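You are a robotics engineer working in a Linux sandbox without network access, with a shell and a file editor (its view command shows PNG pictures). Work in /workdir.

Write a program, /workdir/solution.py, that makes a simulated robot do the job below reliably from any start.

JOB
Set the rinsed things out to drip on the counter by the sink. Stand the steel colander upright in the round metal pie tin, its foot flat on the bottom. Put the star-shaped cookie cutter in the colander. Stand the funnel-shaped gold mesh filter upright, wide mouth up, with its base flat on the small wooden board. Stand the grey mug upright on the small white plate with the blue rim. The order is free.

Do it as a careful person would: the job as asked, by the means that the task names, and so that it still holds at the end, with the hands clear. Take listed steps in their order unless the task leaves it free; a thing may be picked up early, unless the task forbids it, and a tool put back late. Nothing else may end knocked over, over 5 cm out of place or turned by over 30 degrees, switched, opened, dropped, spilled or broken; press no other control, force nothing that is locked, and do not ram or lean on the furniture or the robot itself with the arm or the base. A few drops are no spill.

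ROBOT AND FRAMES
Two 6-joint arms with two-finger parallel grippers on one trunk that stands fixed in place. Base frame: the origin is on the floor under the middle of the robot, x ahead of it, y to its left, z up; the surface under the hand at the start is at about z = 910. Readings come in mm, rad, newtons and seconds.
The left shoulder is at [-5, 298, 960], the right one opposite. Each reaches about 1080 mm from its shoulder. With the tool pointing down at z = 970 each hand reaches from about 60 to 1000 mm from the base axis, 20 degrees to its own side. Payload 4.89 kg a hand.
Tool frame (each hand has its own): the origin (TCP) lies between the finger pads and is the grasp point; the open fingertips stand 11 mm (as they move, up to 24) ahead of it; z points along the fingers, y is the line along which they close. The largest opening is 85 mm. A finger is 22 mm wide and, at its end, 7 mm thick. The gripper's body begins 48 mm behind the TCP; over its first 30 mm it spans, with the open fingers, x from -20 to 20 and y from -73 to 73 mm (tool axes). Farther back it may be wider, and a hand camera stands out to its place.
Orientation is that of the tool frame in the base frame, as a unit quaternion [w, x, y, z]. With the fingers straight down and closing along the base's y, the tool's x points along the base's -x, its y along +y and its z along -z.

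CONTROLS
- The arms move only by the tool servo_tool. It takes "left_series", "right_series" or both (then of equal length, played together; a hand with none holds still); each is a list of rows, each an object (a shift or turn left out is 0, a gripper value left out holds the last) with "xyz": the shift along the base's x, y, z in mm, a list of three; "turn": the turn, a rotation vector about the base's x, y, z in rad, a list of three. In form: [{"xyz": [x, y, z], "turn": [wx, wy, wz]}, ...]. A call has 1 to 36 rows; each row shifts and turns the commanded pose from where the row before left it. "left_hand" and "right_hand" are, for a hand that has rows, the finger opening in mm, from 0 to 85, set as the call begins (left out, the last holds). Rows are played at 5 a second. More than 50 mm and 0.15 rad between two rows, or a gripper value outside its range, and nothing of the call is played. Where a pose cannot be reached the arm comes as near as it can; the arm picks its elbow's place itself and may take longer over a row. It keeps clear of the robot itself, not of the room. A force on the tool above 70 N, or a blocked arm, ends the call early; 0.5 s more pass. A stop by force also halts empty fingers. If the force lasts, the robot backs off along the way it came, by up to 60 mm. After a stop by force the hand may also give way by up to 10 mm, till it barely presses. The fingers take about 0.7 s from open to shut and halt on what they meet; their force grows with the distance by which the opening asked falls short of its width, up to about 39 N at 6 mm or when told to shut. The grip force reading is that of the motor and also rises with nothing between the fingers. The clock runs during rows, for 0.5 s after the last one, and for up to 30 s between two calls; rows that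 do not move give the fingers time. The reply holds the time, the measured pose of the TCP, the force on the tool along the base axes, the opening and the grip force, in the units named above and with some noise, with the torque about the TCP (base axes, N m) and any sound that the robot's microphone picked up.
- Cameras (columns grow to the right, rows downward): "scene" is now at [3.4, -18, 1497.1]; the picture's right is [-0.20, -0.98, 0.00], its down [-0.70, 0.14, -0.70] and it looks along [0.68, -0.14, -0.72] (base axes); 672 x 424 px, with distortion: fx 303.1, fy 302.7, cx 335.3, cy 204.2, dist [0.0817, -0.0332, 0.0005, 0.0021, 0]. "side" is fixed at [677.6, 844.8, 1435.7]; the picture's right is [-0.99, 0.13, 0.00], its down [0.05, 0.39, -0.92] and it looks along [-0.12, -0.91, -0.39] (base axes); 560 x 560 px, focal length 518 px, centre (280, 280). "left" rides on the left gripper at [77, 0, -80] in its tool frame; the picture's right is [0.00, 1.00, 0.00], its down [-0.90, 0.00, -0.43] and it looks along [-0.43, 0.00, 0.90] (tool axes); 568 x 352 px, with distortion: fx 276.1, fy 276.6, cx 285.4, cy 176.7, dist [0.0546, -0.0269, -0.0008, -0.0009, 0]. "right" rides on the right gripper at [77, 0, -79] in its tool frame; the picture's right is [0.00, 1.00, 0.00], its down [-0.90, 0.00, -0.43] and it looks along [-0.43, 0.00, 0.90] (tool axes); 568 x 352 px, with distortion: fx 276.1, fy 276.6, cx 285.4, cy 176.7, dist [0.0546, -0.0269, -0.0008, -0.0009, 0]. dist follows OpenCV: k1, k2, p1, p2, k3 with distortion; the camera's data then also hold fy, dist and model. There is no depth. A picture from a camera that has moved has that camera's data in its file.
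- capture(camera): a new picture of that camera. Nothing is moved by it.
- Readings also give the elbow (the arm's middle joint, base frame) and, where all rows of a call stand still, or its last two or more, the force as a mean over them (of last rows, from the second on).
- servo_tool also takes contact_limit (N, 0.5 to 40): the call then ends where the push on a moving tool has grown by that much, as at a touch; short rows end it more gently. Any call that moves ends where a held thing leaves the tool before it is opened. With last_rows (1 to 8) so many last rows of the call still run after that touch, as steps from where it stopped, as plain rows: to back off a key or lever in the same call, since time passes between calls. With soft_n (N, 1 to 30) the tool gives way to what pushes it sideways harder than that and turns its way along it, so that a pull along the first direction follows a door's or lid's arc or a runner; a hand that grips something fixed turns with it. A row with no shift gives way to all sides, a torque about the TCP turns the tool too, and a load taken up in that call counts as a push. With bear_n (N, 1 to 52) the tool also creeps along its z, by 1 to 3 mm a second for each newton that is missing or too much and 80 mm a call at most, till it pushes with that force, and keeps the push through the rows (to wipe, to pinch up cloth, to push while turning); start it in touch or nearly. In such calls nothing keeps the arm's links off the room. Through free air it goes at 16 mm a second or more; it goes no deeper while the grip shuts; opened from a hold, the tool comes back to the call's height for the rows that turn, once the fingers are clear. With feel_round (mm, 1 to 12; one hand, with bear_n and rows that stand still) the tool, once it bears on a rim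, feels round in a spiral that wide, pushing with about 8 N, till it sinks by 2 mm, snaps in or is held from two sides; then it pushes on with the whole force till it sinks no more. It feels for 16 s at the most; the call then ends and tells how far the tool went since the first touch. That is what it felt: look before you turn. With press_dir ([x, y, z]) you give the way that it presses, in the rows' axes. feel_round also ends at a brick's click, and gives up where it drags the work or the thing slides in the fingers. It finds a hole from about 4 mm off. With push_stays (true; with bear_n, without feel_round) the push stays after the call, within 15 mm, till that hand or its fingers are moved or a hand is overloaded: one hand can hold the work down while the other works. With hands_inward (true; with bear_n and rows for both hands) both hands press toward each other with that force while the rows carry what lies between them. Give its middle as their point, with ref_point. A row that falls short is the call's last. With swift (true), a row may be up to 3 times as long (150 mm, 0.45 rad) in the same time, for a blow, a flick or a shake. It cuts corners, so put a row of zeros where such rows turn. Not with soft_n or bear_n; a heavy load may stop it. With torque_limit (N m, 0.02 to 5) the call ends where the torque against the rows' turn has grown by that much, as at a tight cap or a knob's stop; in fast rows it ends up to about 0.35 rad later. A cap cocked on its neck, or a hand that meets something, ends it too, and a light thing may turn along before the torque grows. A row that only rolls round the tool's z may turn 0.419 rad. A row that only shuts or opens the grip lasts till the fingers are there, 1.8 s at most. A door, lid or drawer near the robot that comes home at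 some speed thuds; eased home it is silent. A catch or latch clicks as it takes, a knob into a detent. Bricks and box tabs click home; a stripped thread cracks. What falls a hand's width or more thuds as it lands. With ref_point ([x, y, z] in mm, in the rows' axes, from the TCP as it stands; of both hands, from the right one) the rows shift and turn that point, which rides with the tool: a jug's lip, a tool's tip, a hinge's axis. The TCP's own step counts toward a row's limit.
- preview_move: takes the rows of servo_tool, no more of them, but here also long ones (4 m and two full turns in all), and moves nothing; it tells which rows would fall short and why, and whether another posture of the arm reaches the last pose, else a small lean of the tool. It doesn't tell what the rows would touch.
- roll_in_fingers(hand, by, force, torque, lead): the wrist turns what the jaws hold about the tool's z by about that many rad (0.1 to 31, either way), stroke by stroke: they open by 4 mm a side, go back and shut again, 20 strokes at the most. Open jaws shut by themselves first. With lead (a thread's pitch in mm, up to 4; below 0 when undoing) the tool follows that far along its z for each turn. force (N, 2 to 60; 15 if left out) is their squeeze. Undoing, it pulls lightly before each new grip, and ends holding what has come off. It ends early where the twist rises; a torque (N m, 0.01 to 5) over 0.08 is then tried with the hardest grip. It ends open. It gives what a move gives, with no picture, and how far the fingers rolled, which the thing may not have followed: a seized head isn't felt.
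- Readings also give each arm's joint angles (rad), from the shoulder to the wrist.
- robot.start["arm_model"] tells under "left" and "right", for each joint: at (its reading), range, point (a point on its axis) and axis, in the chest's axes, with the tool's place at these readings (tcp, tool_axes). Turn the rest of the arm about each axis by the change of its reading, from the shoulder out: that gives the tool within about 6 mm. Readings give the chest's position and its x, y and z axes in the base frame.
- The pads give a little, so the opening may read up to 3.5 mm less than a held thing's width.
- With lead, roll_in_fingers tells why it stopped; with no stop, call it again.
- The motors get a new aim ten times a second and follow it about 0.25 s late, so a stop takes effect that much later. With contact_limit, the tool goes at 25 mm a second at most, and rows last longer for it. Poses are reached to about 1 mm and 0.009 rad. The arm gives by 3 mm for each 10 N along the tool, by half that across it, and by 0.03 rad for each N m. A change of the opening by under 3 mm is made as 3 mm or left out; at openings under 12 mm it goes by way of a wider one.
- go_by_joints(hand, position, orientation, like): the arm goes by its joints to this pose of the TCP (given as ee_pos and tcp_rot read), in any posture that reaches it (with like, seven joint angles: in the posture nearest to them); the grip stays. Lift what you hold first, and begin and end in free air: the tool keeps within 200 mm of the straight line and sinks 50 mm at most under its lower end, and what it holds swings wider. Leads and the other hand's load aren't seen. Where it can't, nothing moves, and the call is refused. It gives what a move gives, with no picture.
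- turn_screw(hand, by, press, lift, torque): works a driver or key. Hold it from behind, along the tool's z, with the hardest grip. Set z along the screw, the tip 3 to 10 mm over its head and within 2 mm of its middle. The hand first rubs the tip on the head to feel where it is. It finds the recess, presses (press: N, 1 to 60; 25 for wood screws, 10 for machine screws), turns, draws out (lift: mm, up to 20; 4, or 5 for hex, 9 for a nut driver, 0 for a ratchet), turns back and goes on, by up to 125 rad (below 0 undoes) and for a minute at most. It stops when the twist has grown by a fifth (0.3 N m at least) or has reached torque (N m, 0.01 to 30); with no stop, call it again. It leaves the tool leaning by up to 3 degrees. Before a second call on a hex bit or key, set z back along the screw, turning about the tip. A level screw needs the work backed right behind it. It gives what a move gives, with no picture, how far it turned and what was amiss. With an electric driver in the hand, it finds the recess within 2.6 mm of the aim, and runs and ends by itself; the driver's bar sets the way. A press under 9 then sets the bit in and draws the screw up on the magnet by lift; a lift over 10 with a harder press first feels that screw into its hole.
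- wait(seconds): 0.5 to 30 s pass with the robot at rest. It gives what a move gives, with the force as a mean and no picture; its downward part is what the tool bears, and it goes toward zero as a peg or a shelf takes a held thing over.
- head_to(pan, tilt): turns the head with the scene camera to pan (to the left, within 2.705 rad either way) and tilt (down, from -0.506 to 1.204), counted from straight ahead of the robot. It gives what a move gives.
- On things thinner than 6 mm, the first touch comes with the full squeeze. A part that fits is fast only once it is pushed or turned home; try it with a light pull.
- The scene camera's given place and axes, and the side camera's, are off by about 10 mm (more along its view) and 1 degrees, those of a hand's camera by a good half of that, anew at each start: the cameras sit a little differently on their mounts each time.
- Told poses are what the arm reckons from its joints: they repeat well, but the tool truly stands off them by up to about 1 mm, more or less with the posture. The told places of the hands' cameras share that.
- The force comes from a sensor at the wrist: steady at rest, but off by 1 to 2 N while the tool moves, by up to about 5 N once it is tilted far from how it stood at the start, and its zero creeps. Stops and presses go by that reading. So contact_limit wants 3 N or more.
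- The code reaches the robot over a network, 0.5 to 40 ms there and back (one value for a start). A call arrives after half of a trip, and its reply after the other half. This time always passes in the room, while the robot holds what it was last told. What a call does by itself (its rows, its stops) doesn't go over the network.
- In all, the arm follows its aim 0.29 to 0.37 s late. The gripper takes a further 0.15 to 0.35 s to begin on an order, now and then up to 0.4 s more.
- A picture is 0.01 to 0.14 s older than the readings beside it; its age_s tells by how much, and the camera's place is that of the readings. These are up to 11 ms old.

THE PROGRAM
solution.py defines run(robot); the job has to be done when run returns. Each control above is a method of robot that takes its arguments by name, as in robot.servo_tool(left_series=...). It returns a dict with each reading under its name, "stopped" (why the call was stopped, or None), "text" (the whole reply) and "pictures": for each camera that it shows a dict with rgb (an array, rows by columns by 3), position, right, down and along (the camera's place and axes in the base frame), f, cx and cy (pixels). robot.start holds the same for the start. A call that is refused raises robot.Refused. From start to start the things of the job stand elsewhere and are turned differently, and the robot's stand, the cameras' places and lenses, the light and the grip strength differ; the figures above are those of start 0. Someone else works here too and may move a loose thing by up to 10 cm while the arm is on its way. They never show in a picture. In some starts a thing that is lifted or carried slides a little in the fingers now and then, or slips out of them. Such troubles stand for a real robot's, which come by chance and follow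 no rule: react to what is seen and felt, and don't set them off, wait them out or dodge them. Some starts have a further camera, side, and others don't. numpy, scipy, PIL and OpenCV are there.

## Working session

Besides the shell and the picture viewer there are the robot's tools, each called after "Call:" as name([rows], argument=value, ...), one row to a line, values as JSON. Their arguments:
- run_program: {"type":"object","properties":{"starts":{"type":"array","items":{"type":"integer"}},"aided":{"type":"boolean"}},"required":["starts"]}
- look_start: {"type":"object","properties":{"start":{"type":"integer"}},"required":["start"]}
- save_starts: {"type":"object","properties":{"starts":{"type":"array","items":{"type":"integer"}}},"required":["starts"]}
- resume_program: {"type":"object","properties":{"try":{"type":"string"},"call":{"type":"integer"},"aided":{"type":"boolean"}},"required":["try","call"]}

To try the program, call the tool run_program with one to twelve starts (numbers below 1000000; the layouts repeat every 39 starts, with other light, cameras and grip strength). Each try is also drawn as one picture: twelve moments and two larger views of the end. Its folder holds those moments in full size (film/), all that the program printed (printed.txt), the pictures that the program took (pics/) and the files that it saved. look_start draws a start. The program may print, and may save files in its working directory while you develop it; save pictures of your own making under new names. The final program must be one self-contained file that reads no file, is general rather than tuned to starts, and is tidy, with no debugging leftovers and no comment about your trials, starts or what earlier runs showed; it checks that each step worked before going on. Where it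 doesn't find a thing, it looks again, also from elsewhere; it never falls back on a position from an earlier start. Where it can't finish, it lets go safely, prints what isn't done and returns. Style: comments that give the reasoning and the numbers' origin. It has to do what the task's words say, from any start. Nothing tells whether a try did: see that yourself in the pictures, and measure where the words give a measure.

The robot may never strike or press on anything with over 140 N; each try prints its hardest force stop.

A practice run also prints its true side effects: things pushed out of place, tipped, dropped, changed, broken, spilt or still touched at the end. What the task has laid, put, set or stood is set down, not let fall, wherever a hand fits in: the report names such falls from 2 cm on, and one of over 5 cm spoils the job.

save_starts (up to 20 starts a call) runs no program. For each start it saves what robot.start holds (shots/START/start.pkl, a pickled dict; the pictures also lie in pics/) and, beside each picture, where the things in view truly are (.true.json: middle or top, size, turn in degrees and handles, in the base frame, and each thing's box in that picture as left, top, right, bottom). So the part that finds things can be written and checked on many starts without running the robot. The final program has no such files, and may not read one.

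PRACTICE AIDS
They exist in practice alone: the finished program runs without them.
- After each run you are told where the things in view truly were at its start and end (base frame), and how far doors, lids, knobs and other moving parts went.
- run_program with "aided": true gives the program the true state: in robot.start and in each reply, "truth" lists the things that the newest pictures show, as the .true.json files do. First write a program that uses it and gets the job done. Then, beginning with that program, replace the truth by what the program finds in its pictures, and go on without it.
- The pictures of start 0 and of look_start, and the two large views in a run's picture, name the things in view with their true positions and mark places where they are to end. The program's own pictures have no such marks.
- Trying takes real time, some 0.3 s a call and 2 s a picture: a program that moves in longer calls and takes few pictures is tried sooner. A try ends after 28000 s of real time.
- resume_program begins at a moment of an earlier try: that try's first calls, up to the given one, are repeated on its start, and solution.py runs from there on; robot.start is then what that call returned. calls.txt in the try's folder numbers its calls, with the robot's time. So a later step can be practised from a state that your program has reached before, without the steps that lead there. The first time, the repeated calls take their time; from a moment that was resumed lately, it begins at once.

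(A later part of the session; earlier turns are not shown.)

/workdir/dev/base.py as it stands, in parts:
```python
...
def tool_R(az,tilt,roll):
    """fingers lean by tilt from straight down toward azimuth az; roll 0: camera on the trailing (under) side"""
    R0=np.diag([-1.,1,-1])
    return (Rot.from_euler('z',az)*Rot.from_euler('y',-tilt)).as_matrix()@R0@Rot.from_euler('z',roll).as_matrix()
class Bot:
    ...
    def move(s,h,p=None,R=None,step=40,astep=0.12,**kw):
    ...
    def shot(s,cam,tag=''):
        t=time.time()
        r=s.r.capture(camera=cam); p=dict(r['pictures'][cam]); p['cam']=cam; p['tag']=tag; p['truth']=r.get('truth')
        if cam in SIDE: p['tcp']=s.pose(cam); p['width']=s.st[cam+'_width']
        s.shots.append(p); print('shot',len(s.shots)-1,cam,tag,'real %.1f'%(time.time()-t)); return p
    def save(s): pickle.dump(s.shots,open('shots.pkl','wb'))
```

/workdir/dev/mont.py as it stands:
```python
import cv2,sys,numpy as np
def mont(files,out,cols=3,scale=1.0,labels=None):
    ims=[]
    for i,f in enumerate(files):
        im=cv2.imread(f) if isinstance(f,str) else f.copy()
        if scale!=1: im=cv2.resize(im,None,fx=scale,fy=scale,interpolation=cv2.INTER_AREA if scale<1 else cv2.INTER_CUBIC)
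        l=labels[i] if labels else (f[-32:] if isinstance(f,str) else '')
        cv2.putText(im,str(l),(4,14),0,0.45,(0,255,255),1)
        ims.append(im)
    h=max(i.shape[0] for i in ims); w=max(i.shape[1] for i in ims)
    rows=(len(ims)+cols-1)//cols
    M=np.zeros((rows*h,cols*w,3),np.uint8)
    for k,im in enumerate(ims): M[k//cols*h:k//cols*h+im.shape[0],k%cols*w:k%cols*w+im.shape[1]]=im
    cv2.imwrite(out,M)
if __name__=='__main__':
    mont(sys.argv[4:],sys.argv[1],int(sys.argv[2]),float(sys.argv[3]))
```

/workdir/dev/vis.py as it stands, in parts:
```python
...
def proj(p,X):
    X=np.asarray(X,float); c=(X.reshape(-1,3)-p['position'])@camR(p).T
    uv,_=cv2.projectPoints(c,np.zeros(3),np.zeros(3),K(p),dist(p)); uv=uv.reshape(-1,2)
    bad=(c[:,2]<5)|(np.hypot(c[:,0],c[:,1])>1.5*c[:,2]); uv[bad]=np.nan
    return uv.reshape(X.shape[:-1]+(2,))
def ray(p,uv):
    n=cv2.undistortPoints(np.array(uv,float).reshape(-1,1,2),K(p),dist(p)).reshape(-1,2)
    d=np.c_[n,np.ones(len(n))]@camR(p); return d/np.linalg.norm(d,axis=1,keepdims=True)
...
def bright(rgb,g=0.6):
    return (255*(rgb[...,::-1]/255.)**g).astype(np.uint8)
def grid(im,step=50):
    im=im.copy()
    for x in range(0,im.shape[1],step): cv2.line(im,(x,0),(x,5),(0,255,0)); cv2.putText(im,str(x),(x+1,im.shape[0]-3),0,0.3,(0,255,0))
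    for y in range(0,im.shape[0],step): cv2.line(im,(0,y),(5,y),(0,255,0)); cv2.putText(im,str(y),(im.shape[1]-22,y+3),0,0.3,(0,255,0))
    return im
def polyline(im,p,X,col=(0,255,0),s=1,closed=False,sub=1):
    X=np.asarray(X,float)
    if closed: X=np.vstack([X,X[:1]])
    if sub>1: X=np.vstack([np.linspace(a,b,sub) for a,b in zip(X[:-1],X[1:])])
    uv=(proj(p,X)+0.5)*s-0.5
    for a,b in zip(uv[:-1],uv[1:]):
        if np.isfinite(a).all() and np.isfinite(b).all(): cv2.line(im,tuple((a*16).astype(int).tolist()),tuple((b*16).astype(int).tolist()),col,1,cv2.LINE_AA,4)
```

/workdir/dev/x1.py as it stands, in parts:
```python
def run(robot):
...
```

View /workdir/dev/m1.png

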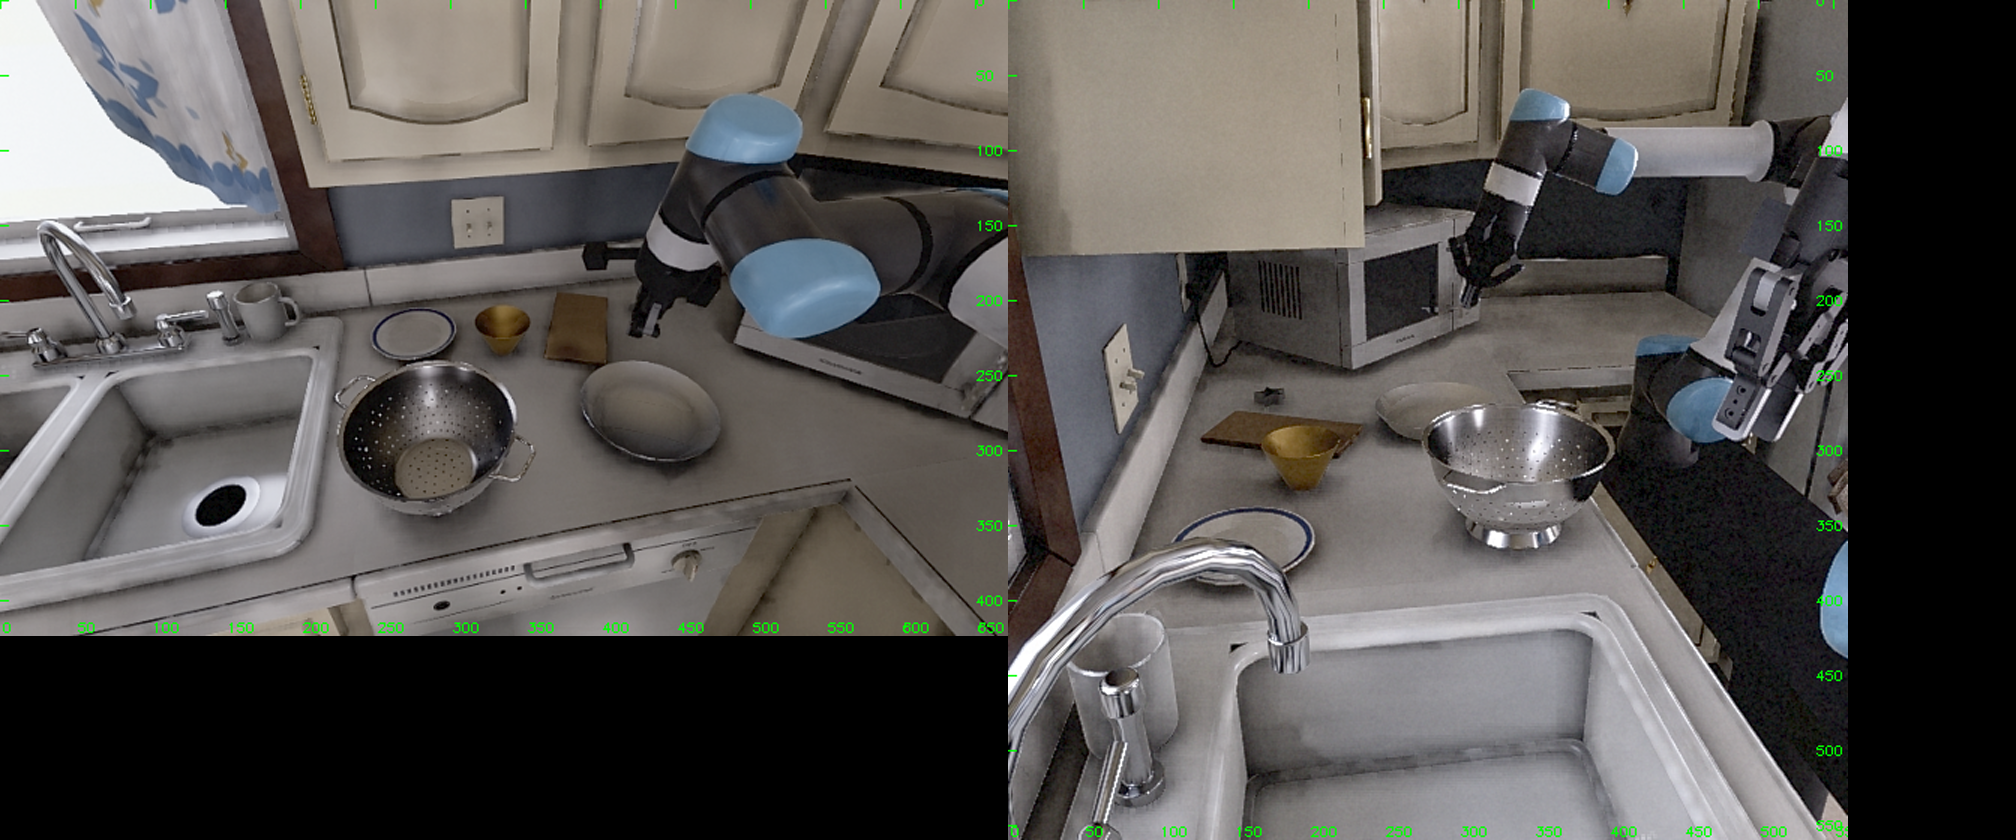

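```bash
cd /workdir; mkdir -p dev/parts; cat > dev/parts/p0_head.py <<'E'
"""Set the rinsed things out to drip.

The program finds the kitchen and the seven things by fitting their known
outlines to pictures, then moves four of them: it pinches each one, carries it
low and upright, sets it down by touch and looks at the result.

Units are mm, rad, N and s, in the robot's base frame unless a name says
otherwise.  The sizes of things and furniture were measured in pictures; where
they stand is found anew in every run.
"""
import itertools
from dataclasses import dataclass, field

import cv2
import numpy as np
from scipy import ndimage
from scipy.sparse.csgraph import dijkstra
from scipy.spatial.transform import Rotation

UP = np.array([0.0, 0.0, 1.0])
rad = np.radians


class Trouble(Exception):
    """A step did not work out; the message says what was seen or felt."""


# ---------------------------------------------------------------- geometry

def unit(v):
    return v / np.maximum(np.linalg.norm(v, axis=-1, keepdims=True), 1e-9)


def dot(a, b):
    return (a * b).sum(-1)


def level(angle):
    """Level unit vector(s) that point this way."""
    return np.stack([np.cos(angle), np.sin(angle), np.zeros_like(angle, float)], -1)


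def turn(vector):
    """Rotation matrices of rotation vectors, in any batch shape."""
    vector = np.asarray(vector, float)
    return Rotation.from_rotvec(vector.reshape(-1, 3)).as_matrix().reshape(vector.shape + (3,))


def yawed(angle):
    return turn(np.multiply.outer(angle, UP))


def turn_between(start, end):
    return Rotation.from_matrix(end @ start.T).as_rotvec()


def pose(place=(0, 0, 0), axes=np.eye(3)):
    """4 x 4 pose(s) from place(s) and axes."""
    place, axes = np.asarray(place, float), np.asarray(axes, float)
    out = np.zeros(np.broadcast_shapes(place.shape[:-1], axes.shape[:-2]) + (4, 4))
    out[..., :3, :3], out[..., :3, 3], out[..., 3, 3] = axes, place, 1
    return out


def apply(frame, points):
    """Points given in a frame, in its parent's axes; frames may come as a batch."""
    return points @ np.swapaxes(frame[..., :3, :3], -1, -2) + frame[..., None, :3, 3]


def shifted(frame, by):
    return pose(frame[..., :3, 3] + by, frame[..., :3, :3])


def heading(frame):
    return np.arctan2(frame[1, 0], frame[0, 0])


def lean(frame):
    """Angle between a frame's z and the vertical."""
    return np.arccos(np.clip(frame[..., 2, 2], -1, 1))


inv = np.linalg.inv


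E
cat > dev/parts/p1_arm.py <<'E'
# ---------------------------------------------------------------- the arms
# Lengths are read off robot.start["arm_model"]: the first axis stands at
# (60, +-420), the shoulder at z = 960; upper arm 425, forearm 392, then the
# wrist's steps of 134 (inward), 100 and 242 (to the TCP).

INWARD = {"left": -1.0, "right": 1.0}
JOINT_RANGE = np.array([[-2.967, 2.967], [-1.658, 1.954], [0.035, 2.862],
                        [-1.151, 4.764], [-2.967, 2.967], [-3.054, 3.054]])
# Kept off the ranges' ends, and off the stretched elbow and the flat wrist,
# where small steps of the tool need large steps of the joints.
JOINT_USE = np.array([[-1.7, 1.7], [-1.0, 1.7], [0.35, 2.6],
                      [-0.9, 4.5], [0.45, 2.69], [-2.98, 2.98]])
FULL_OPEN = 85.0
CAMERA_PLACE = np.array([77.0, 0.0, -80.0])
CAMERA_AXES = np.array([[0, -0.903, -0.43], [1, 0, 0], [0, -0.43, 0.903]])


def shoulder(hand):
    return np.array([60.0, -420.0 * INWARD[hand], 960.0])


def joints_for(hand, tool):
    """Joint angles for tool pose(s), elbow up; an elbow angle of 0 means out of reach."""
    side, x, y, z = INWARD[hand], tool[..., :3, 0], tool[..., :3, 1], tool[..., :3, 2]
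    wrist = tool[..., :3, 3] - 242 * z - shoulder(hand)
    radius = np.maximum(np.hypot(wrist[..., 0], wrist[..., 1]), 134)
    pan = np.arctan2(wrist[..., 1], wrist[..., 0]) - side * np.arcsin(134 / radius)
    ahead, across = level(pan), level(pan + np.pi / 2)
    step = unit(np.cross(z, across))
    far, high = dot(wrist - 100 * step, ahead), (wrist - 100 * step)[..., 2]
    elbow = np.arccos(np.clip((far**2 + high**2 - 425**2 - 392**2) / (2 * 425 * 392), -1, 1))
    lift = np.arctan2(far, high) - np.arctan2(392 * np.sin(elbow), 425 + 392 * np.cos(elbow))
    pitch = lift + elbow - np.arctan2(-step[..., 2], dot(step, ahead))
    swing = np.arccos(np.clip(side * dot(z, across), -1, 1))
    roll = side * np.arctan2(dot(y, step), -dot(x, step))
    return np.stack([side * pan, lift, elbow, pitch, swing, roll], -1)


def arm_at(hand, joints):
    """Tool pose(s) and the links, as (from, to, radius, number of balls), at these angles."""
    side = INWARD[hand]
    pan, lift, elbow, pitch, swing, roll = (joints[..., i, None] for i in range(6))
    ahead, inward = level(side * pan[..., 0]), side * level(side * pan[..., 0] + np.pi / 2)
    base = shoulder(hand) + 0 * ahead
    knee = base + 425 * (np.sin(lift) * ahead + np.cos(lift) * UP)
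    cuff = knee + 392 * (np.sin(lift + elbow) * ahead + np.cos(lift + elbow) * UP)
    dip = lift + elbow - pitch
    step = np.cos(dip) * ahead - np.sin(dip) * UP
    z = np.cos(swing) * inward - np.sin(swing) * (np.sin(dip) * ahead + np.cos(dip) * UP)
    x = -np.cos(roll) * step + side * np.sin(roll) * np.cross(step, z)
    wrist = cuff + 134 * inward + 100 * step
    # Radii as seen in pictures of the arm, a little ample so that the balls
    # also cover the edges of the flat end caps.
    links = [(base + 138 * inward, knee + 138 * inward, 62, 6),
             (knee + 165 * inward, knee, 72, 3),
             (knee, cuff, 50, 9),
             (cuff - 15 * inward, cuff + 134 * inward, 54, 4),
             (wrist - 128 * step, wrist - 50 * step, 54, 3),
             (wrist - 28 * z, wrist + 20 * z, 54, 2),
             (wrist + 55 * z, wrist + 140 * z, 44, 4)]
    return pose(wrist + 242 * z, np.stack([x, np.cross(z, x), z], -1)), links


def fingertip(width):
    """How far the fingertips stand ahead of the TCP: 11 mm open, 24 shut, on 57.5 mm links."""
    return np.sqrt(57.5**2 - (width / 2 - 5.7)**2) - 33.0


def hand_balls(width):
    """Balls (x, y, z, radius) in the tool frame: 24 for the pads, then linkage and camera."""
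    tip, half = fingertip(width), width / 2
    balls = [(x, s * (half + 4), tip - back, 4.5)
             for s in (-1, 1) for x in (-7.5, 0, 7.5) for back in (3.5, 13, 23, 33)]
    for s, x in itertools.product((-1, 1), (-8, 8)):
        balls += [(x / 2, s * (half + 9), tip - 28, 8), (x, s * (half + 16), tip - 48, 14),
                  (x, s * (half / 2 + 36), tip - 70, 16), (x, s * (half / 4 + 38), -88, 20)]
    balls += [(0, 0, -80, 32), (55, 0, -100, 20)]
    balls += [(x, y, z, 20) for x, z in ((74, -94), (92, -88)) for y in (-12, 12)]
    return np.array(balls, float)


def arm_balls(hand, joints, width):
    """Tool pose(s), and centres and radii of balls that cover the hand and then the arm."""
    tool, links = arm_at(hand, joints)
    gripper = hand_balls(width)
    centres, radii = [apply(tool, gripper[:, :3])], [gripper[:, 3]]
    for start, end, radius, count in links:
        centres.append(np.linspace(start, end, count, axis=-2))
        radii.append(np.full(count, radius))
    return tool, np.concatenate(centres, -2), np.concatenate(radii)


E
cat dev/parts/p0_head.py dev/parts/p1_arm.py > dev/tmpmod.py
python3 - <<'E'
import sys; sys.path.insert(0,'dev')
from vis import *
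import tmpmod as M
np.set_printoptions(precision=3,suppress=True)
S=pickle.load(open('runs/003_start0/shots.pkl','rb'))
Q={'left':np.array([-0.545, -0.606, 1.819, 1.513, 1.393, -1.571]),'right':np.array([-0.042, -0.445, 2.012, 1.909, 1.559, 2.054])}
for h in Q:
    T,_=M.arm_at(h,Q[h]); print(T[:3,3],M.Rotation.from_matrix(T[:3,:3]).as_quat(),M.joints_for(h,T))
def balls(im,p,C,R,s):
    uv=proj(p,C); d=(C-p['position'])@np.array(p['along'])
    for c,r,z in zip(uv,R,d):
        if np.isfinite(c).all(): cv2.circle(im,(int(c[0]*s),int(c[1]*s)),int(r*p['f']/z*s),(0,255,0),1,cv2.LINE_AA)
ims=[]
for p in S[18:20]:
    s=2
    im=cv2.resize(bright(p['rgb'],0.5),None,fx=s,fy=s,interpolation=cv2.INTER_CUBIC)
    for h,w in (('right',0),('left',40)):
        _,C,R=M.arm_balls(h,Q[h],w); balls(im,p,C,R,s)
    polyline(im,p,[(955,110,1305),(632,110,1305),(632,-610,1305),(330,-912,1305),(-200,-912,1305)],(0,0,255),s,sub=10)
    polyline(im,p,[(322,900,910),(322,-604,910),(-300,-604,910)],(0,0,255),s,sub=10)
    a=np.array([626,-618,0.]);f=np.array([-.644,-.766,0]);b=np.array([.766,-.644,0])
    for z in (928,1180): polyline(im,p,[a+[0,0,z],a+470*f+[0,0,z],a+470*f+340*b+[0,0,z],a+340*b+[0,0,z]],(255,0,255),s,True,sub=10)
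    ims.append(im)
mont([ims[0][:600,500:],ims[1][:600,300:]],'dev/m1.png',2,1)
E
```

```text
[ 400.519  419.685 1248.609] [0.495 0.852 0.087 0.15 ] [-0.545 -0.606  1.819  1.513  1.393 -1.571]
[ 449.823 -299.407 1150.666] [0.853 0.493 0.147 0.086] [-0.042 -0.445  2.012  1.909  1.559  2.054]
```

View /workdir/dev/m1.png

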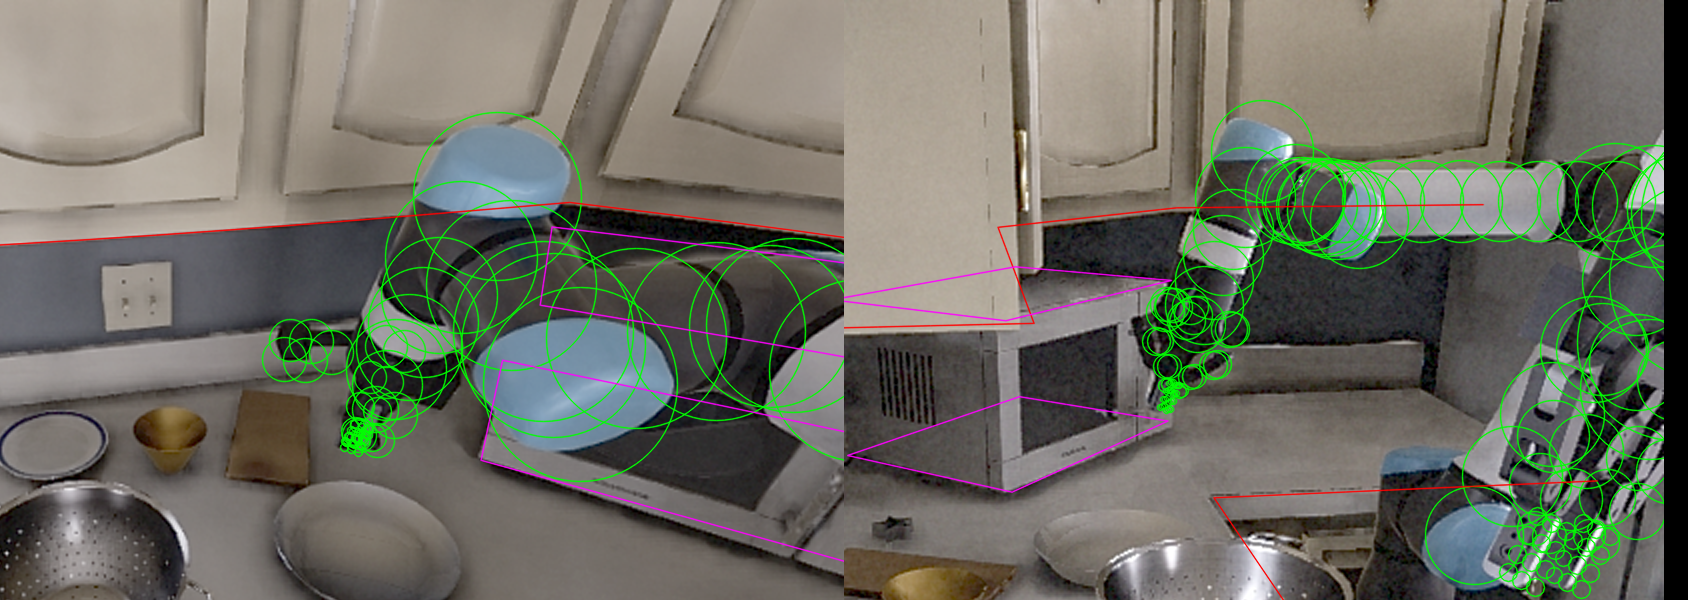

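```bash
cd /workdir; cat > dev/x2.py <<'E'
def T(b,name):
    r=b.r.capture(camera='scene')
    for t in r['truth']:
        if t['name']==name: return t
def touch(b,h,p,R):
    b.move(h,np.array(p)+[0,0,60],R,**{h+'_hand':0})
    b.move(h,np.array(p)+[0,0,36],R)
    st=b.move(h,np.array(p)+[0,0,15],R,step=2,contact_limit=3)
    print('TOUCH',p,st[h+'_ee_pos'],st[h+'_contact_force'])
    b.move(h,np.array(p)+[0,0,60],R)
def run(robot):
    b=Bot(robot); D=np.radians
    b.move('left',[445,250,1150],tool_R(D(-90),D(30),0))
    b.move('left',[445,200,1030],tool_R(D(-90),D(62),0)); b.shot('left','colander side')
    b.move('right',[490,-370,1100],tool_R(0,0,0))
    touch(b,'right',[490,-370,912],tool_R(0,0,0))
    b.move('right',[490,-370,1020],tool_R(0,0,0))
    b.move('right',[640,-260,1020],tool_R(D(50),D(60),0),right_hand=85); b.shot('right','filter side')
    b.move('right',[490,-370,1120],tool_R(0,0,0))
    for lam,depth in ((15,28),(30,28),(42,28)):
        t=T(b,'colander'); c=np.array(t['centre']); print(t)
        R=tool_R(D(90),D(lam),D(-90)); z=R[:,2]
        rim=np.array([c[0],c[1]-113,1033]); g=rim+z*(depth-24)
        b.move('right',rim-z*70,R,right_hand=45)
        b.move('right',g,R,step=10); b.shot('right','pre')
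        b.move('right',None,None,right_hand=0); b.st=robot.wait(seconds=1); print('closed',b.st['right_width'],b.st['right_finger_force'],b.st['right_contact_force'],T(b,'colander'))
        b.move('right',g+[0,0,40],R,step=8); b.st=robot.wait(seconds=2); print('LIFTED',lam,b.st['right_width'],b.st['right_contact_force'],b.st['right_wrist_torque'],T(b,'colander'))
        b.shot('right','held'); b.shot('side','held')
        b.move('right',g+[0,0,-5],R,step=2,contact_limit=4); print(T(b,'colander'))
        b.move('right',None,None,right_hand=40); robot.wait(seconds=1)
        b.move('right',rim-z*70,R,step=15)
    t=T(b,'colander'); c=np.array(t['centre']); print(t)
    b.move('right',[c[0],c[1],1100],tool_R(0,0,0))
    touch(b,'right',[c[0],c[1],932],tool_R(0,0,0))
    b.move('right',[c[0],c[1],1100],tool_R(0,0,0))
    b.move('right',[450,-300,1150],tool_R(0,0,0))
    b.move('left',[445,250,1150],tool_R(D(-60),D(40),0))
    b.move('left',[700,200,1100],tool_R(D(-20),D(40),0))
    b.move('left',[760,230,1030],tool_R(D(0),D(62),0)); b.shot('left','mug side')
    b.move('left',[720,120,1000],tool_R(D(-55),D(60),0)); b.shot('left','plate side')
    b.move('left',[792,7,1000],tool_R(D(-55),D(20),0))
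    touch(b,'left',[792,7,915],tool_R(D(-55),0,0))
    b.save()
E
cat dev/base.py dev/x2.py > solution.py
```

```text
(no output)
```

Call:
run_program(starts=[0], aided=true)

```text
start 0: the program ran to its end; ended at 113 s after 86 calls; force stops 0; side effects: none; picture: runs/004_start0/film.png
truly, at the start (base frame, mm): mesh filter cone middle [720.0, -169.0, 945.0], turned -91.0 degrees; small board middle [754.0, -344.0, 916.0], turned 67.0 degrees; colander middle [445.0, -13.0, 972.0], turned 51.0 degrees; pie tin middle [490.0, -370.0, 927.0], turned -90.0 degrees; star cookie cutter middle [780.0, -504.0, 920.0], turned 143.0 degrees; grey mug middle [859.0, 283.0, 969.0], turned -103.0 degrees; side plate middle [792.0, 7.0, 918.0], turned -109.0 degrees
truly, at the end (base frame, mm): mesh filter cone middle [720.0, -169.0, 945.0], turned -91.0 degrees; small board middle [754.0, -344.0, 916.0], turned 67.0 degrees; colander middle [445.0, -7.0, 972.0], turned 52.0 degrees; pie tin middle [555.0, -446.0, 927.0], turned -93.0 degrees; star cookie cutter middle [780.0, -504.0, 920.0], turned 143.0 degrees; grey mug middle [859.0, 283.0, 969.0], turned -103.0 degrees; side plate middle [792.0, 7.0, 918.0], turned -109.0 degrees; sink light switch middle [934.0, -137.0, 1086.0], turned to -18.0 degrees (shut -18.0, open 18.0); disposal switch middle [934.0, -183.0, 1086.0], turned to -18.0 degrees (shut -18.0, open 18.0); dishwasher dial middle [322.0, -385.0, 762.0], turned to -0.0 degrees (shut 0.0, open 210.0); dishwasher start button middle [331.0, 0.0, 775.0], slid to -0.0 (shut 0.0, open 2.0); cold tap middle [845.0, 452.0, 983.0], turned to 0.0 degrees (shut 0.0, open 80.0)
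truly, parts that move: faucet spout turns from 0 (shut) to 95 (open) degrees: 0 at the start, 0 to 0 on the way, 0 at the end; dishwasher start button slides from 0 (shut) to 2 (open) mm: -0 at the start, -0 to -0 on the way, -0 at the end; dishwasher dial turns from 0 (shut) to 210 (open) degrees: -0 at the start, -0 to -0 on the way, -0 at the end; microwave door turns from 0 (shut) to 100 (open) degrees: 0 at the start, 0 to 0 on the way, 0 at the end; dishwasher door turns from 0 (shut) to 88 (open) degrees: -0 at the start, -0 to -0 on the way, -0 at the end; disposal switch turns from -18 (shut) to 18 (open) degrees: -18 at the start, -18 to -18 on the way, -18 at the end; sink light switch turns from -18 (shut) to 18 (open) degrees: -18 at the start, -18 to -18 on the way, -18 at the end; cold tap turns from 0 (shut) to 80 (open) degrees: 0 at the start, 0 to 0 on the way, 0 at the end
. 1050.] err [-0.5 -0.7  0.5] 0.003 F [-1.1, -0.7, 0.5] w 40.0 None [] t 66.6 real 1.9
move right [ 445. -173. 1085.] err [-0.6  1.4  0.2] 0.008 F [-1.3, 0.0, -0.2] w 40.0 None [] t 69.5 real 1.6
{'name': 'colander', 'centre': [445.0, -7.0, 972.0], 'size': [300.0, 236.0, 125.0], 'yaw': 52.0, 'tilt': 0, 'foot_top_z': [910.0, 1035.0], 'handles': [[536.0, 108.0, 1031.0], [353.0, -123.0, 1031.0]]}
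move right [ 445.   -7. 1100.] err [  -0.3 -162.1  -14.7] 3.078 F [-1.1, -0.5, 0.6] w 40.0 None [] t 70.3 real 1.1
move right [445.  -7. 992.] err [  -0.3 -162.1   93.4] 3.078 F [-1.0, -0.5, 0.3] w 0.0 None [] t 71.6 real 1.7
move right [445.  -7. 968.] err [  -0.4 -163.   117.3] 3.078 F [-1.0, -0.3, 0.3] w 0.0 None [] t 72.4 real 1.2
move right [445.  -7. 947.] err [ -57.4 -245.8   85.7] 2.414 F [-0.4, -0.4, 0.0] w 0.0 None [] t 95.6 real 9.9
TOUCH [np.float64(445.0), np.float64(-7.0), 932] [387.6, -252.8, 1032.7] [-0.4, -0.4, 0.0]
move right [445.  -7. 992.] err [ -58.4 -245.7   40.5] 2.407 F [-0.7, -0.7, -0.3] w 0.0 None [] t 96.4 real 1.4
move right [ 445.   -7. 1100.] err [ -58.7 -246.8  -67.5] 2.403 F [-0.9, -0.5, -0.1] w 0.0 None [] t 97.2 real 1.1
move right [ 450. -300. 1150.] err [ -63.8   45.3 -117.6] 2.395 F [-0.8, -0.6, -0.5] w 0.0 None [] t 98.0 real 1.1
move left [ 445.  250. 1150.] err [-0.2  0.   0.3] 0.005 F [0.3, 0.8, 0.1] w 85.3 None [] t 99.8 real 2.4
move left [ 700.  200. 1100.] err [ 0.3  0.  -1. ] 0.005 F [0.6, 1.0, 0.8] w 85.3 None [] t 101.9 real 2.9
move left [ 760.  230. 1030.] err [-0.5  0.6  1.3] 0.006 F [-0.6, 1.1, 1.0] w 85.3 None [] t 103.5 real 2.4
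shot 11 left mug side real 0.5
move left [ 720.  120. 1000.] err [ 0.4 -0.8 -0.1] 0.004 F [0.1, 1.4, 1.5] w 85.3 None [] t 105.9 real 3.2
shot 12 left plate side real 0.5
move left [ 792.    7. 1000.] err [-0.8 -0.3 -0.5] 0.006 F [0.1, 0.8, 0.7] w 85.3 None [] t 107.7 real 2.8
move left [792.   7. 975.] err [0.5 0.  0.2] 0.008 F [0.1, -0.4, 0.7] w 0.0 None [] t 108.9 real 2.0
move left [792.   7. 951.] err [-0.6  0.  -0.2] 0.005 F [-0.1, 0.5, 0.7] w 0.0 None [] t 109.7 real 1.2
move left [792.   7. 930.] err [ 0.3 -0.1 11.6] 0.005 F [0.3, 0.4, 0.7] w 0.0 stopped in row 7 (left hand): the force on the tool changed by as much as was asked; the commanded pose now lies on the row's line, as far along as the tool got [] t 111.6 real 3.1
TOUCH [792, 7, 915] [792.3, 6.9, 941.6] [0.3, 0.4, 0.7]
move left [792.   7. 975.] err [-0.1  0.4 -0.3] 0.009 F [0.2, 0.0, 1.5] w 0.0 None [] t 112.6 real 1.5
```

```bash
cd /workdir; grep -v "^shot" runs/004_start0/printed.txt | sed "s/'name': 'colander', //; s/'size': \[300.0, 236.0, 125.0\], //; s/, 'handles.*//; s/the force on the tool changed.*got/TOUCHED/" | cut -c1-200 | head -38; python3 - <<'E'
import sys; sys.path.insert(0,'dev')
from vis import *
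S=pickle.load(open('runs/004_start0/shots.pkl','rb'))
I=[0,1,11,12,3,6]
mont([grid(bright(S[i]['rgb'])) for i in I]+[bright(S[i]['rgb'])[120:400,200:480].repeat(1,0) for i in (4,7,10)],'dev/m1.png',3,1,[f"{i} {S[i]['tag']}" for i in I+[4,7,10]])
E
```

```text
move left [ 445.  250. 1150.] err [-1.1 -0.1 -0.2] 0.008 F [0.0, 0.5, 1.0] w 85.3 None [] t 3.4 real 3.2
move left [ 445.  200. 1030.] err [ 0.3 -0.3 -0.2] 0.01 F [0.4, 0.8, 1.5] w 85.3 None [] t 5.0 real 1.6
move right [ 490. -370. 1100.] err [ 0.  -0.3 -0.3] 0.005 F [-0.6, -0.3, 0.3] w 85.3 None [] t 7.0 real 1.9
move right [ 490. -370.  972.] err [0.3 0.3 0.3] 0.006 F [-0.2, 0.1, 0.6] w 0.0 None [] t 9.0 real 2.3
move right [ 490. -370.  948.] err [-0.7 -0.1 -0.2] 0.007 F [-1.4, 1.1, 3.0] w 0.0 None [] t 9.8 real 1.1
move right [ 490. -370.  927.] err [ 0.8  0.2 11.6] 0.004 F [0.0, 0.1, 2.8] w 0.0 stopped in row 8 (right hand): TOUCHED [] t 11.9 real 3.0
TOUCH [490, -370, 912] [490.8, -369.8, 938.6] [0.0, 0.1, 2.8]
move right [ 490. -370.  972.] err [-0.2  0.3 -0.9] 0.008 F [-0.3, -0.1, 0.2] w 0.0 None [] t 12.7 real 1.4
move right [ 490. -370. 1020.] err [-0.2 -0.8 -0.5] 0.007 F [0.0, -0.1, -0.3] w 0.0 None [] t 13.7 real 1.2
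move right [ 640. -260. 1020.] err [-0.5  0.4  0.1] 0.005 F [-0.2, 0.1, 0.6] w 85.3 None [] t 16.6 real 3.0
move right [ 490. -370. 1120.] err [-0.6 -0.7 -0.6] 0.01 F [0.0, 0.2, 0.1] w 85.3 None [] t 19.6 real 2.9
{'centre': [445.0, -13.0, 972.0], 'yaw': 51.0, 'tilt': 0, 'foot_top_z': [910.0, 1035.0]
move right [ 445. -144. 1101.] err [  4.8 -17.5   1.1] 0.234 F [-0.6, -0.6, 0.2] w 45.4 None [] t 25.5 real 5.9
move right [ 445. -125. 1029.] err [  4.8 -36.6  70.7] 0.235 F [-0.7, -0.6, 1.1] w 45.4 None [] t 26.2 real 1.1
move right [ 450. -162. 1100.] err [0. 0. 0.] 0.0 F [-0.9, -0.8, 0.4] w 0.0 None [] t 27.7 real 1.5
closed 0.0 30.6 [-0.7, -0.5, 0.5] {'centre': [445.0, -13.0, 972.0], 'yaw': 51.0, 'tilt': 0, 'foot_top_z': [910.0, 1035.0]
move right [ 445. -125. 1069.] err [  4.8 -36.6  30.7] 0.235 F [-0.4, -0.7, 0.5] w 0.0 None [] t 30.0 real 1.0
LIFTED 15 0.0 [-0.3, -0.7, 0.5] [0.1, -0.07, 0.02] {'centre': [445.0, -13.0, 972.0], 'yaw': 51.0, 'tilt': 0, 'foot_top_z': [910.0, 1035.0]
move right [ 445. -125. 1024.] err [  5.1 -36.4  67.7] 0.225 F [-0.7, -0.4, 0.6] w 0.0 None [] t 34.9 real 1.5
{'centre': [445.0, -13.0, 972.0], 'yaw': 51.0, 'tilt': 0, 'foot_top_z': [910.0, 1035.0]
move right [ 450. -161. 1092.] err [0.1 0.  0. ] 0.0 F [-0.6, 0.1, 0.8] w 40.0 None [] t 36.3 real 1.4
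move right [ 445. -144. 1101.] err [  5.2 -17.3  -8.8] 0.225 F [-0.6, 0.1, 0.6] w 40.0 None [] t 38.6 real 0.9
{'centre': [445.0, -13.0, 972.0], 'yaw': 51.0, 'tilt': 0, 'foot_top_z': [910.0, 1035.0]
move right [ 445. -161. 1094.] err [ 4.9 -2.  -0.8] 0.283 F [-0.6, 0.0, 0.3] w 44.6 None [] t 40.0 real 1.4
move right [ 445. -124. 1030.] err [  4.2 -37.9  58.8] 0.263 F [-0.7, -0.5, 1.0] w 44.6 None [] t 40.8 real 0.8
move right [ 449. -162. 1088.] err [0.1 0.  0.1] 0.002 F [-0.5, -0.2, 0.8] w 0.0 None [] t 42.4 real 1.6
closed 0.0 25.0 [-0.7, -0.5, 1.1] {'centre': [445.0, -13.0, 972.0], 'yaw': 51.0, 'tilt': 0, 'foot_top_z': [910.0, 1035.0]
move right [ 445. -124. 1070.] err [  4.2 -36.9  17.8] 0.248 F [-0.6, -0.7, 0.5] w 0.0 None [] t 44.7 real 1.0
LIFTED 30 0.0 [-0.6, -0.4, 0.5] [0.05, -0.13, 0.03] {'centre': [445.0, -13.0, 972.0], 'yaw': 51.0, 'tilt': 0, 'foot_top_z': [910.0, 1035.0]
move right [ 445. -124. 1025.] err [  4.2 -35.2  55. ] 0.223 F [-0.2, 0.1, 0.6] w 0.0 None [] t 49.6 real 1.0
{'centre': [445.0, -13.0, 972.0], 'yaw': 51.0, 'tilt': 0, 'foot_top_z': [910.0, 1035.0]
move right [ 449. -159. 1080.] err [0.1 0.  0. ] 0.008 F [-0.3, 0.0, 0.4] w 40.0 None [] t 51.5 real 1.8
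move right [ 445. -161. 1094.] err [  3.2   1.9 -14.2] 0.211 F [-0.7, -0.3, 0.1] w 40.0 None [] t 53.8 real 0.8
{'centre': [445.0, -13.0, 972.0], 'yaw': 51.0, 'tilt': 0, 'foot_top_z': [910.0, 1035.0]
move right [ 445. -173. 1085.] err [ 1.  -0.1  0.4] 0.007 F [-0.7, -0.3, 0.0] w 44.6 None [] t 55.2 real 1.4
move right [ 445. -123. 1030.] err [ -0.2 -20.6  21.1] 0.007 F [-0.8, -0.6, 0.6] w 44.6 None [] t 57.0 real 1.8
move right [ 445. -144. 1051.] err [ 0.1 -0.1  0. ] 0.005 F [-0.4, -1.0, 0.8] w 2.9 None [] t 58.4 real 1.8
closed 2.9 33.6 [-0.4, -1.0, 0.3] {'centre': [445.0, -12.0, 973.0], 'yaw': 51.0, 'tilt': 0, 'foot_top_z': [909.0, 1036.0]
```

View /workdir/dev/m1.png

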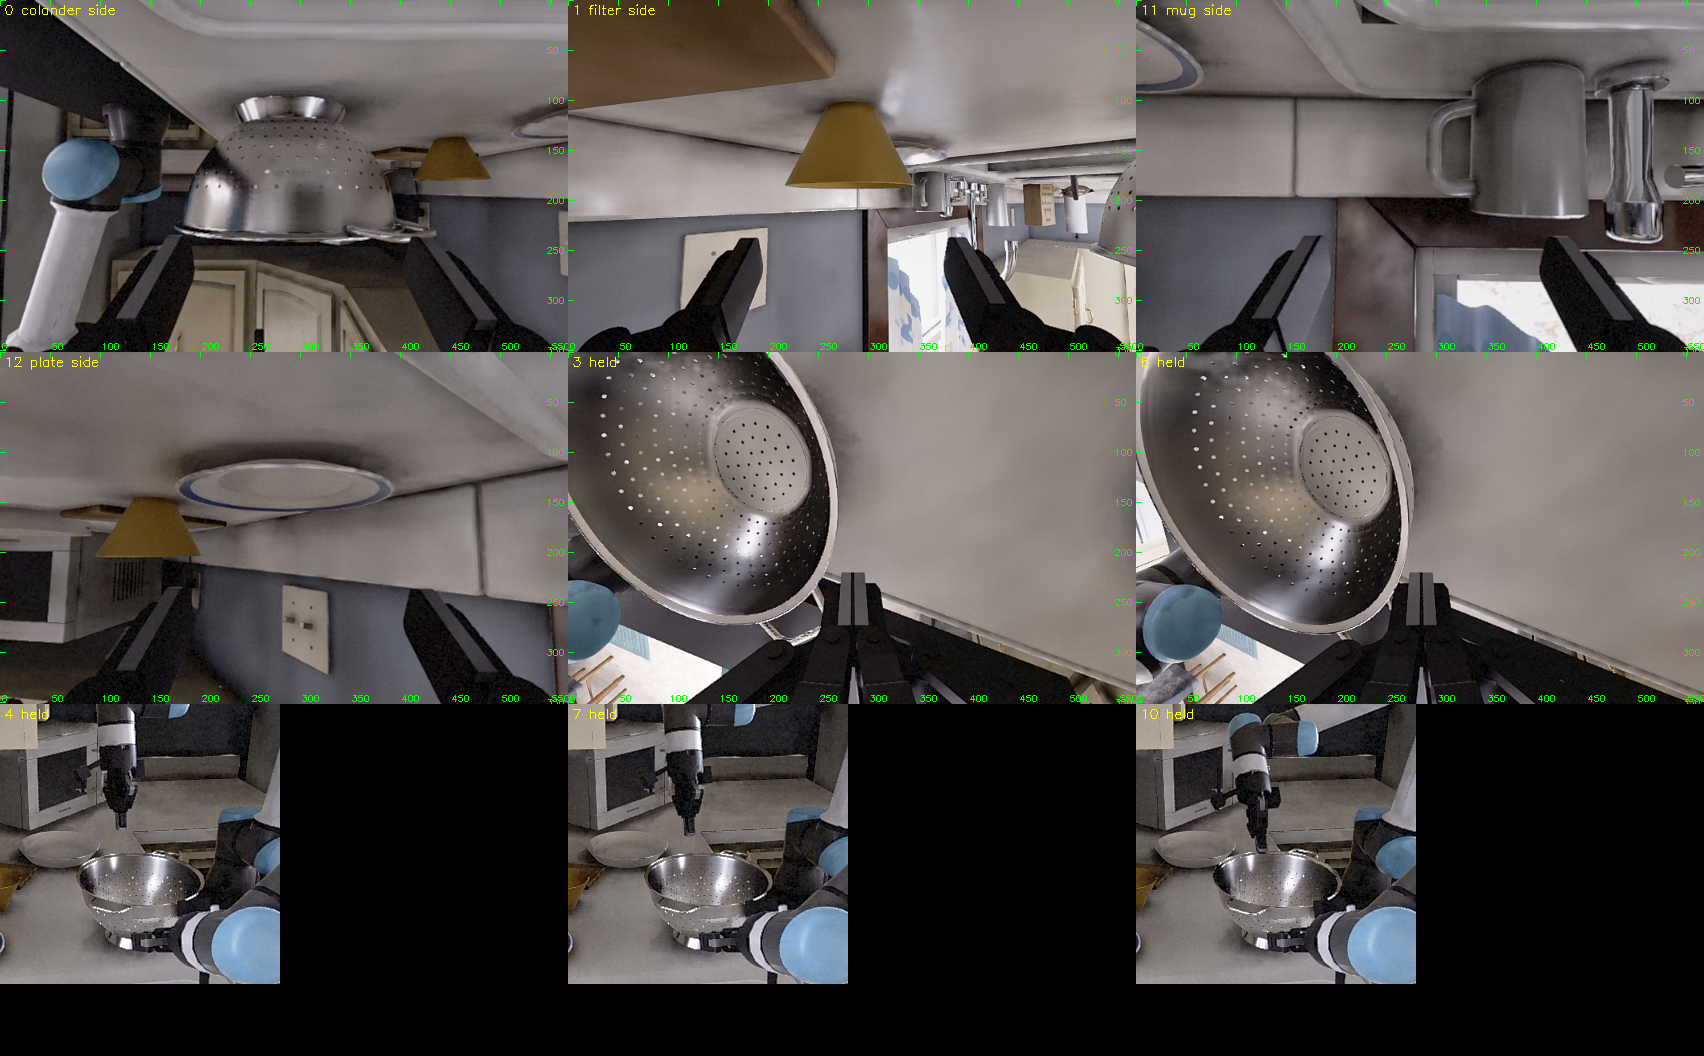

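```bash
cd /workdir; python3 - <<'E'
import sys; sys.path.insert(0,'dev')
from vis import *
np.set_printoptions(precision=1,suppress=True)
S=pickle.load(open('runs/004_start0/shots.pkl','rb'))
def rz(p,pairs,c):
    for a,b in pairs:
        out=[]
        for uv in (a,b):
            d=ray(p,[uv])[0]; o=np.array(p['position']); t=((np.array(c)-o[:2])@d[:2])/(d[:2]@d[:2]); X=o+t*d
            out.append((np.linalg.norm(X[:2]-c),X[2]-910))
        print(np.mean(out,0),end=' ')
    print()
rz(S[0],[((234,101),(347,101)),((249,119),(333,119)),((228,133),(353,133)),((210,152),(371,152)),((196,178),(385,178)),((188,200),(392,200)),((183,223),(397,223)),((175,229),(405,229))],(445,-13))
rz(S[1],[((262,104),(303,104)),((240,143),(324,143)),((218,184),(345,184))],(720,-169))
rz(S[11],[((341,80),(448,78)),((338,213),(451,213))],(862,300))
ims=[cv2.resize(bright(S[i]['rgb'],0.5)[a:a+190,b:b+300],None,fx=2.5,fy=2.5,interpolation=cv2.INTER_CUBIC) for i,a,b in ((0,70,150),(11,50,260))]
mont(ims,'dev/m1.png',2,1)
E
grep -A4 "closed 2.9" runs/004_start0/printed.txt | cut -c1-250
```

```text
[64.6 -8.8] [48.4  9.9] [70.9 27.7] [89.6 50.2] [103.1  78.3] [109.9 100.7] [114.  123.4] [121.1 128.5] 
[17.3  3.6] [34.8 37.5] [51.2 71.5] 
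[36.3 12.6] [ 37.8 109.4] 
closed 2.9 33.6 [-0.4, -1.0, 0.3] {'name': 'colander', 'centre': [445.0, -12.0, 973.0], 'size': [300.0, 236.0, 125.0], 'yaw': 51.0, 'tilt': 0, 'foot_top_z': [909.0, 1036.0], 'handles': [[537.0, 103.0, 1031.0], [353.0, -127.0, 1032.0]]}
move right [ 445. -123. 1070.] err [ -0.7 -18.3 -14.5] 0.017 F [-0.4, -0.9, -1.3] w 2.5 None [] t 60.9 real 1.7
LIFTED 42 2.5 [-0.4, -0.6, -1.3] [0.31, -0.12, -0.02] {'name': 'colander', 'centre': [445.0, -11.0, 974.0], 'size': [300.0, 236.0, 125.0], 'yaw': 51.0, 'tilt': 2, 'foot_top_z': [906.0, 1042.0], 'handles': [[536.0, 105.0, 1030.0], [352.0, -125.0, 1036
shot 9 right held real 0.7
shot 10 side held real 0.7
```

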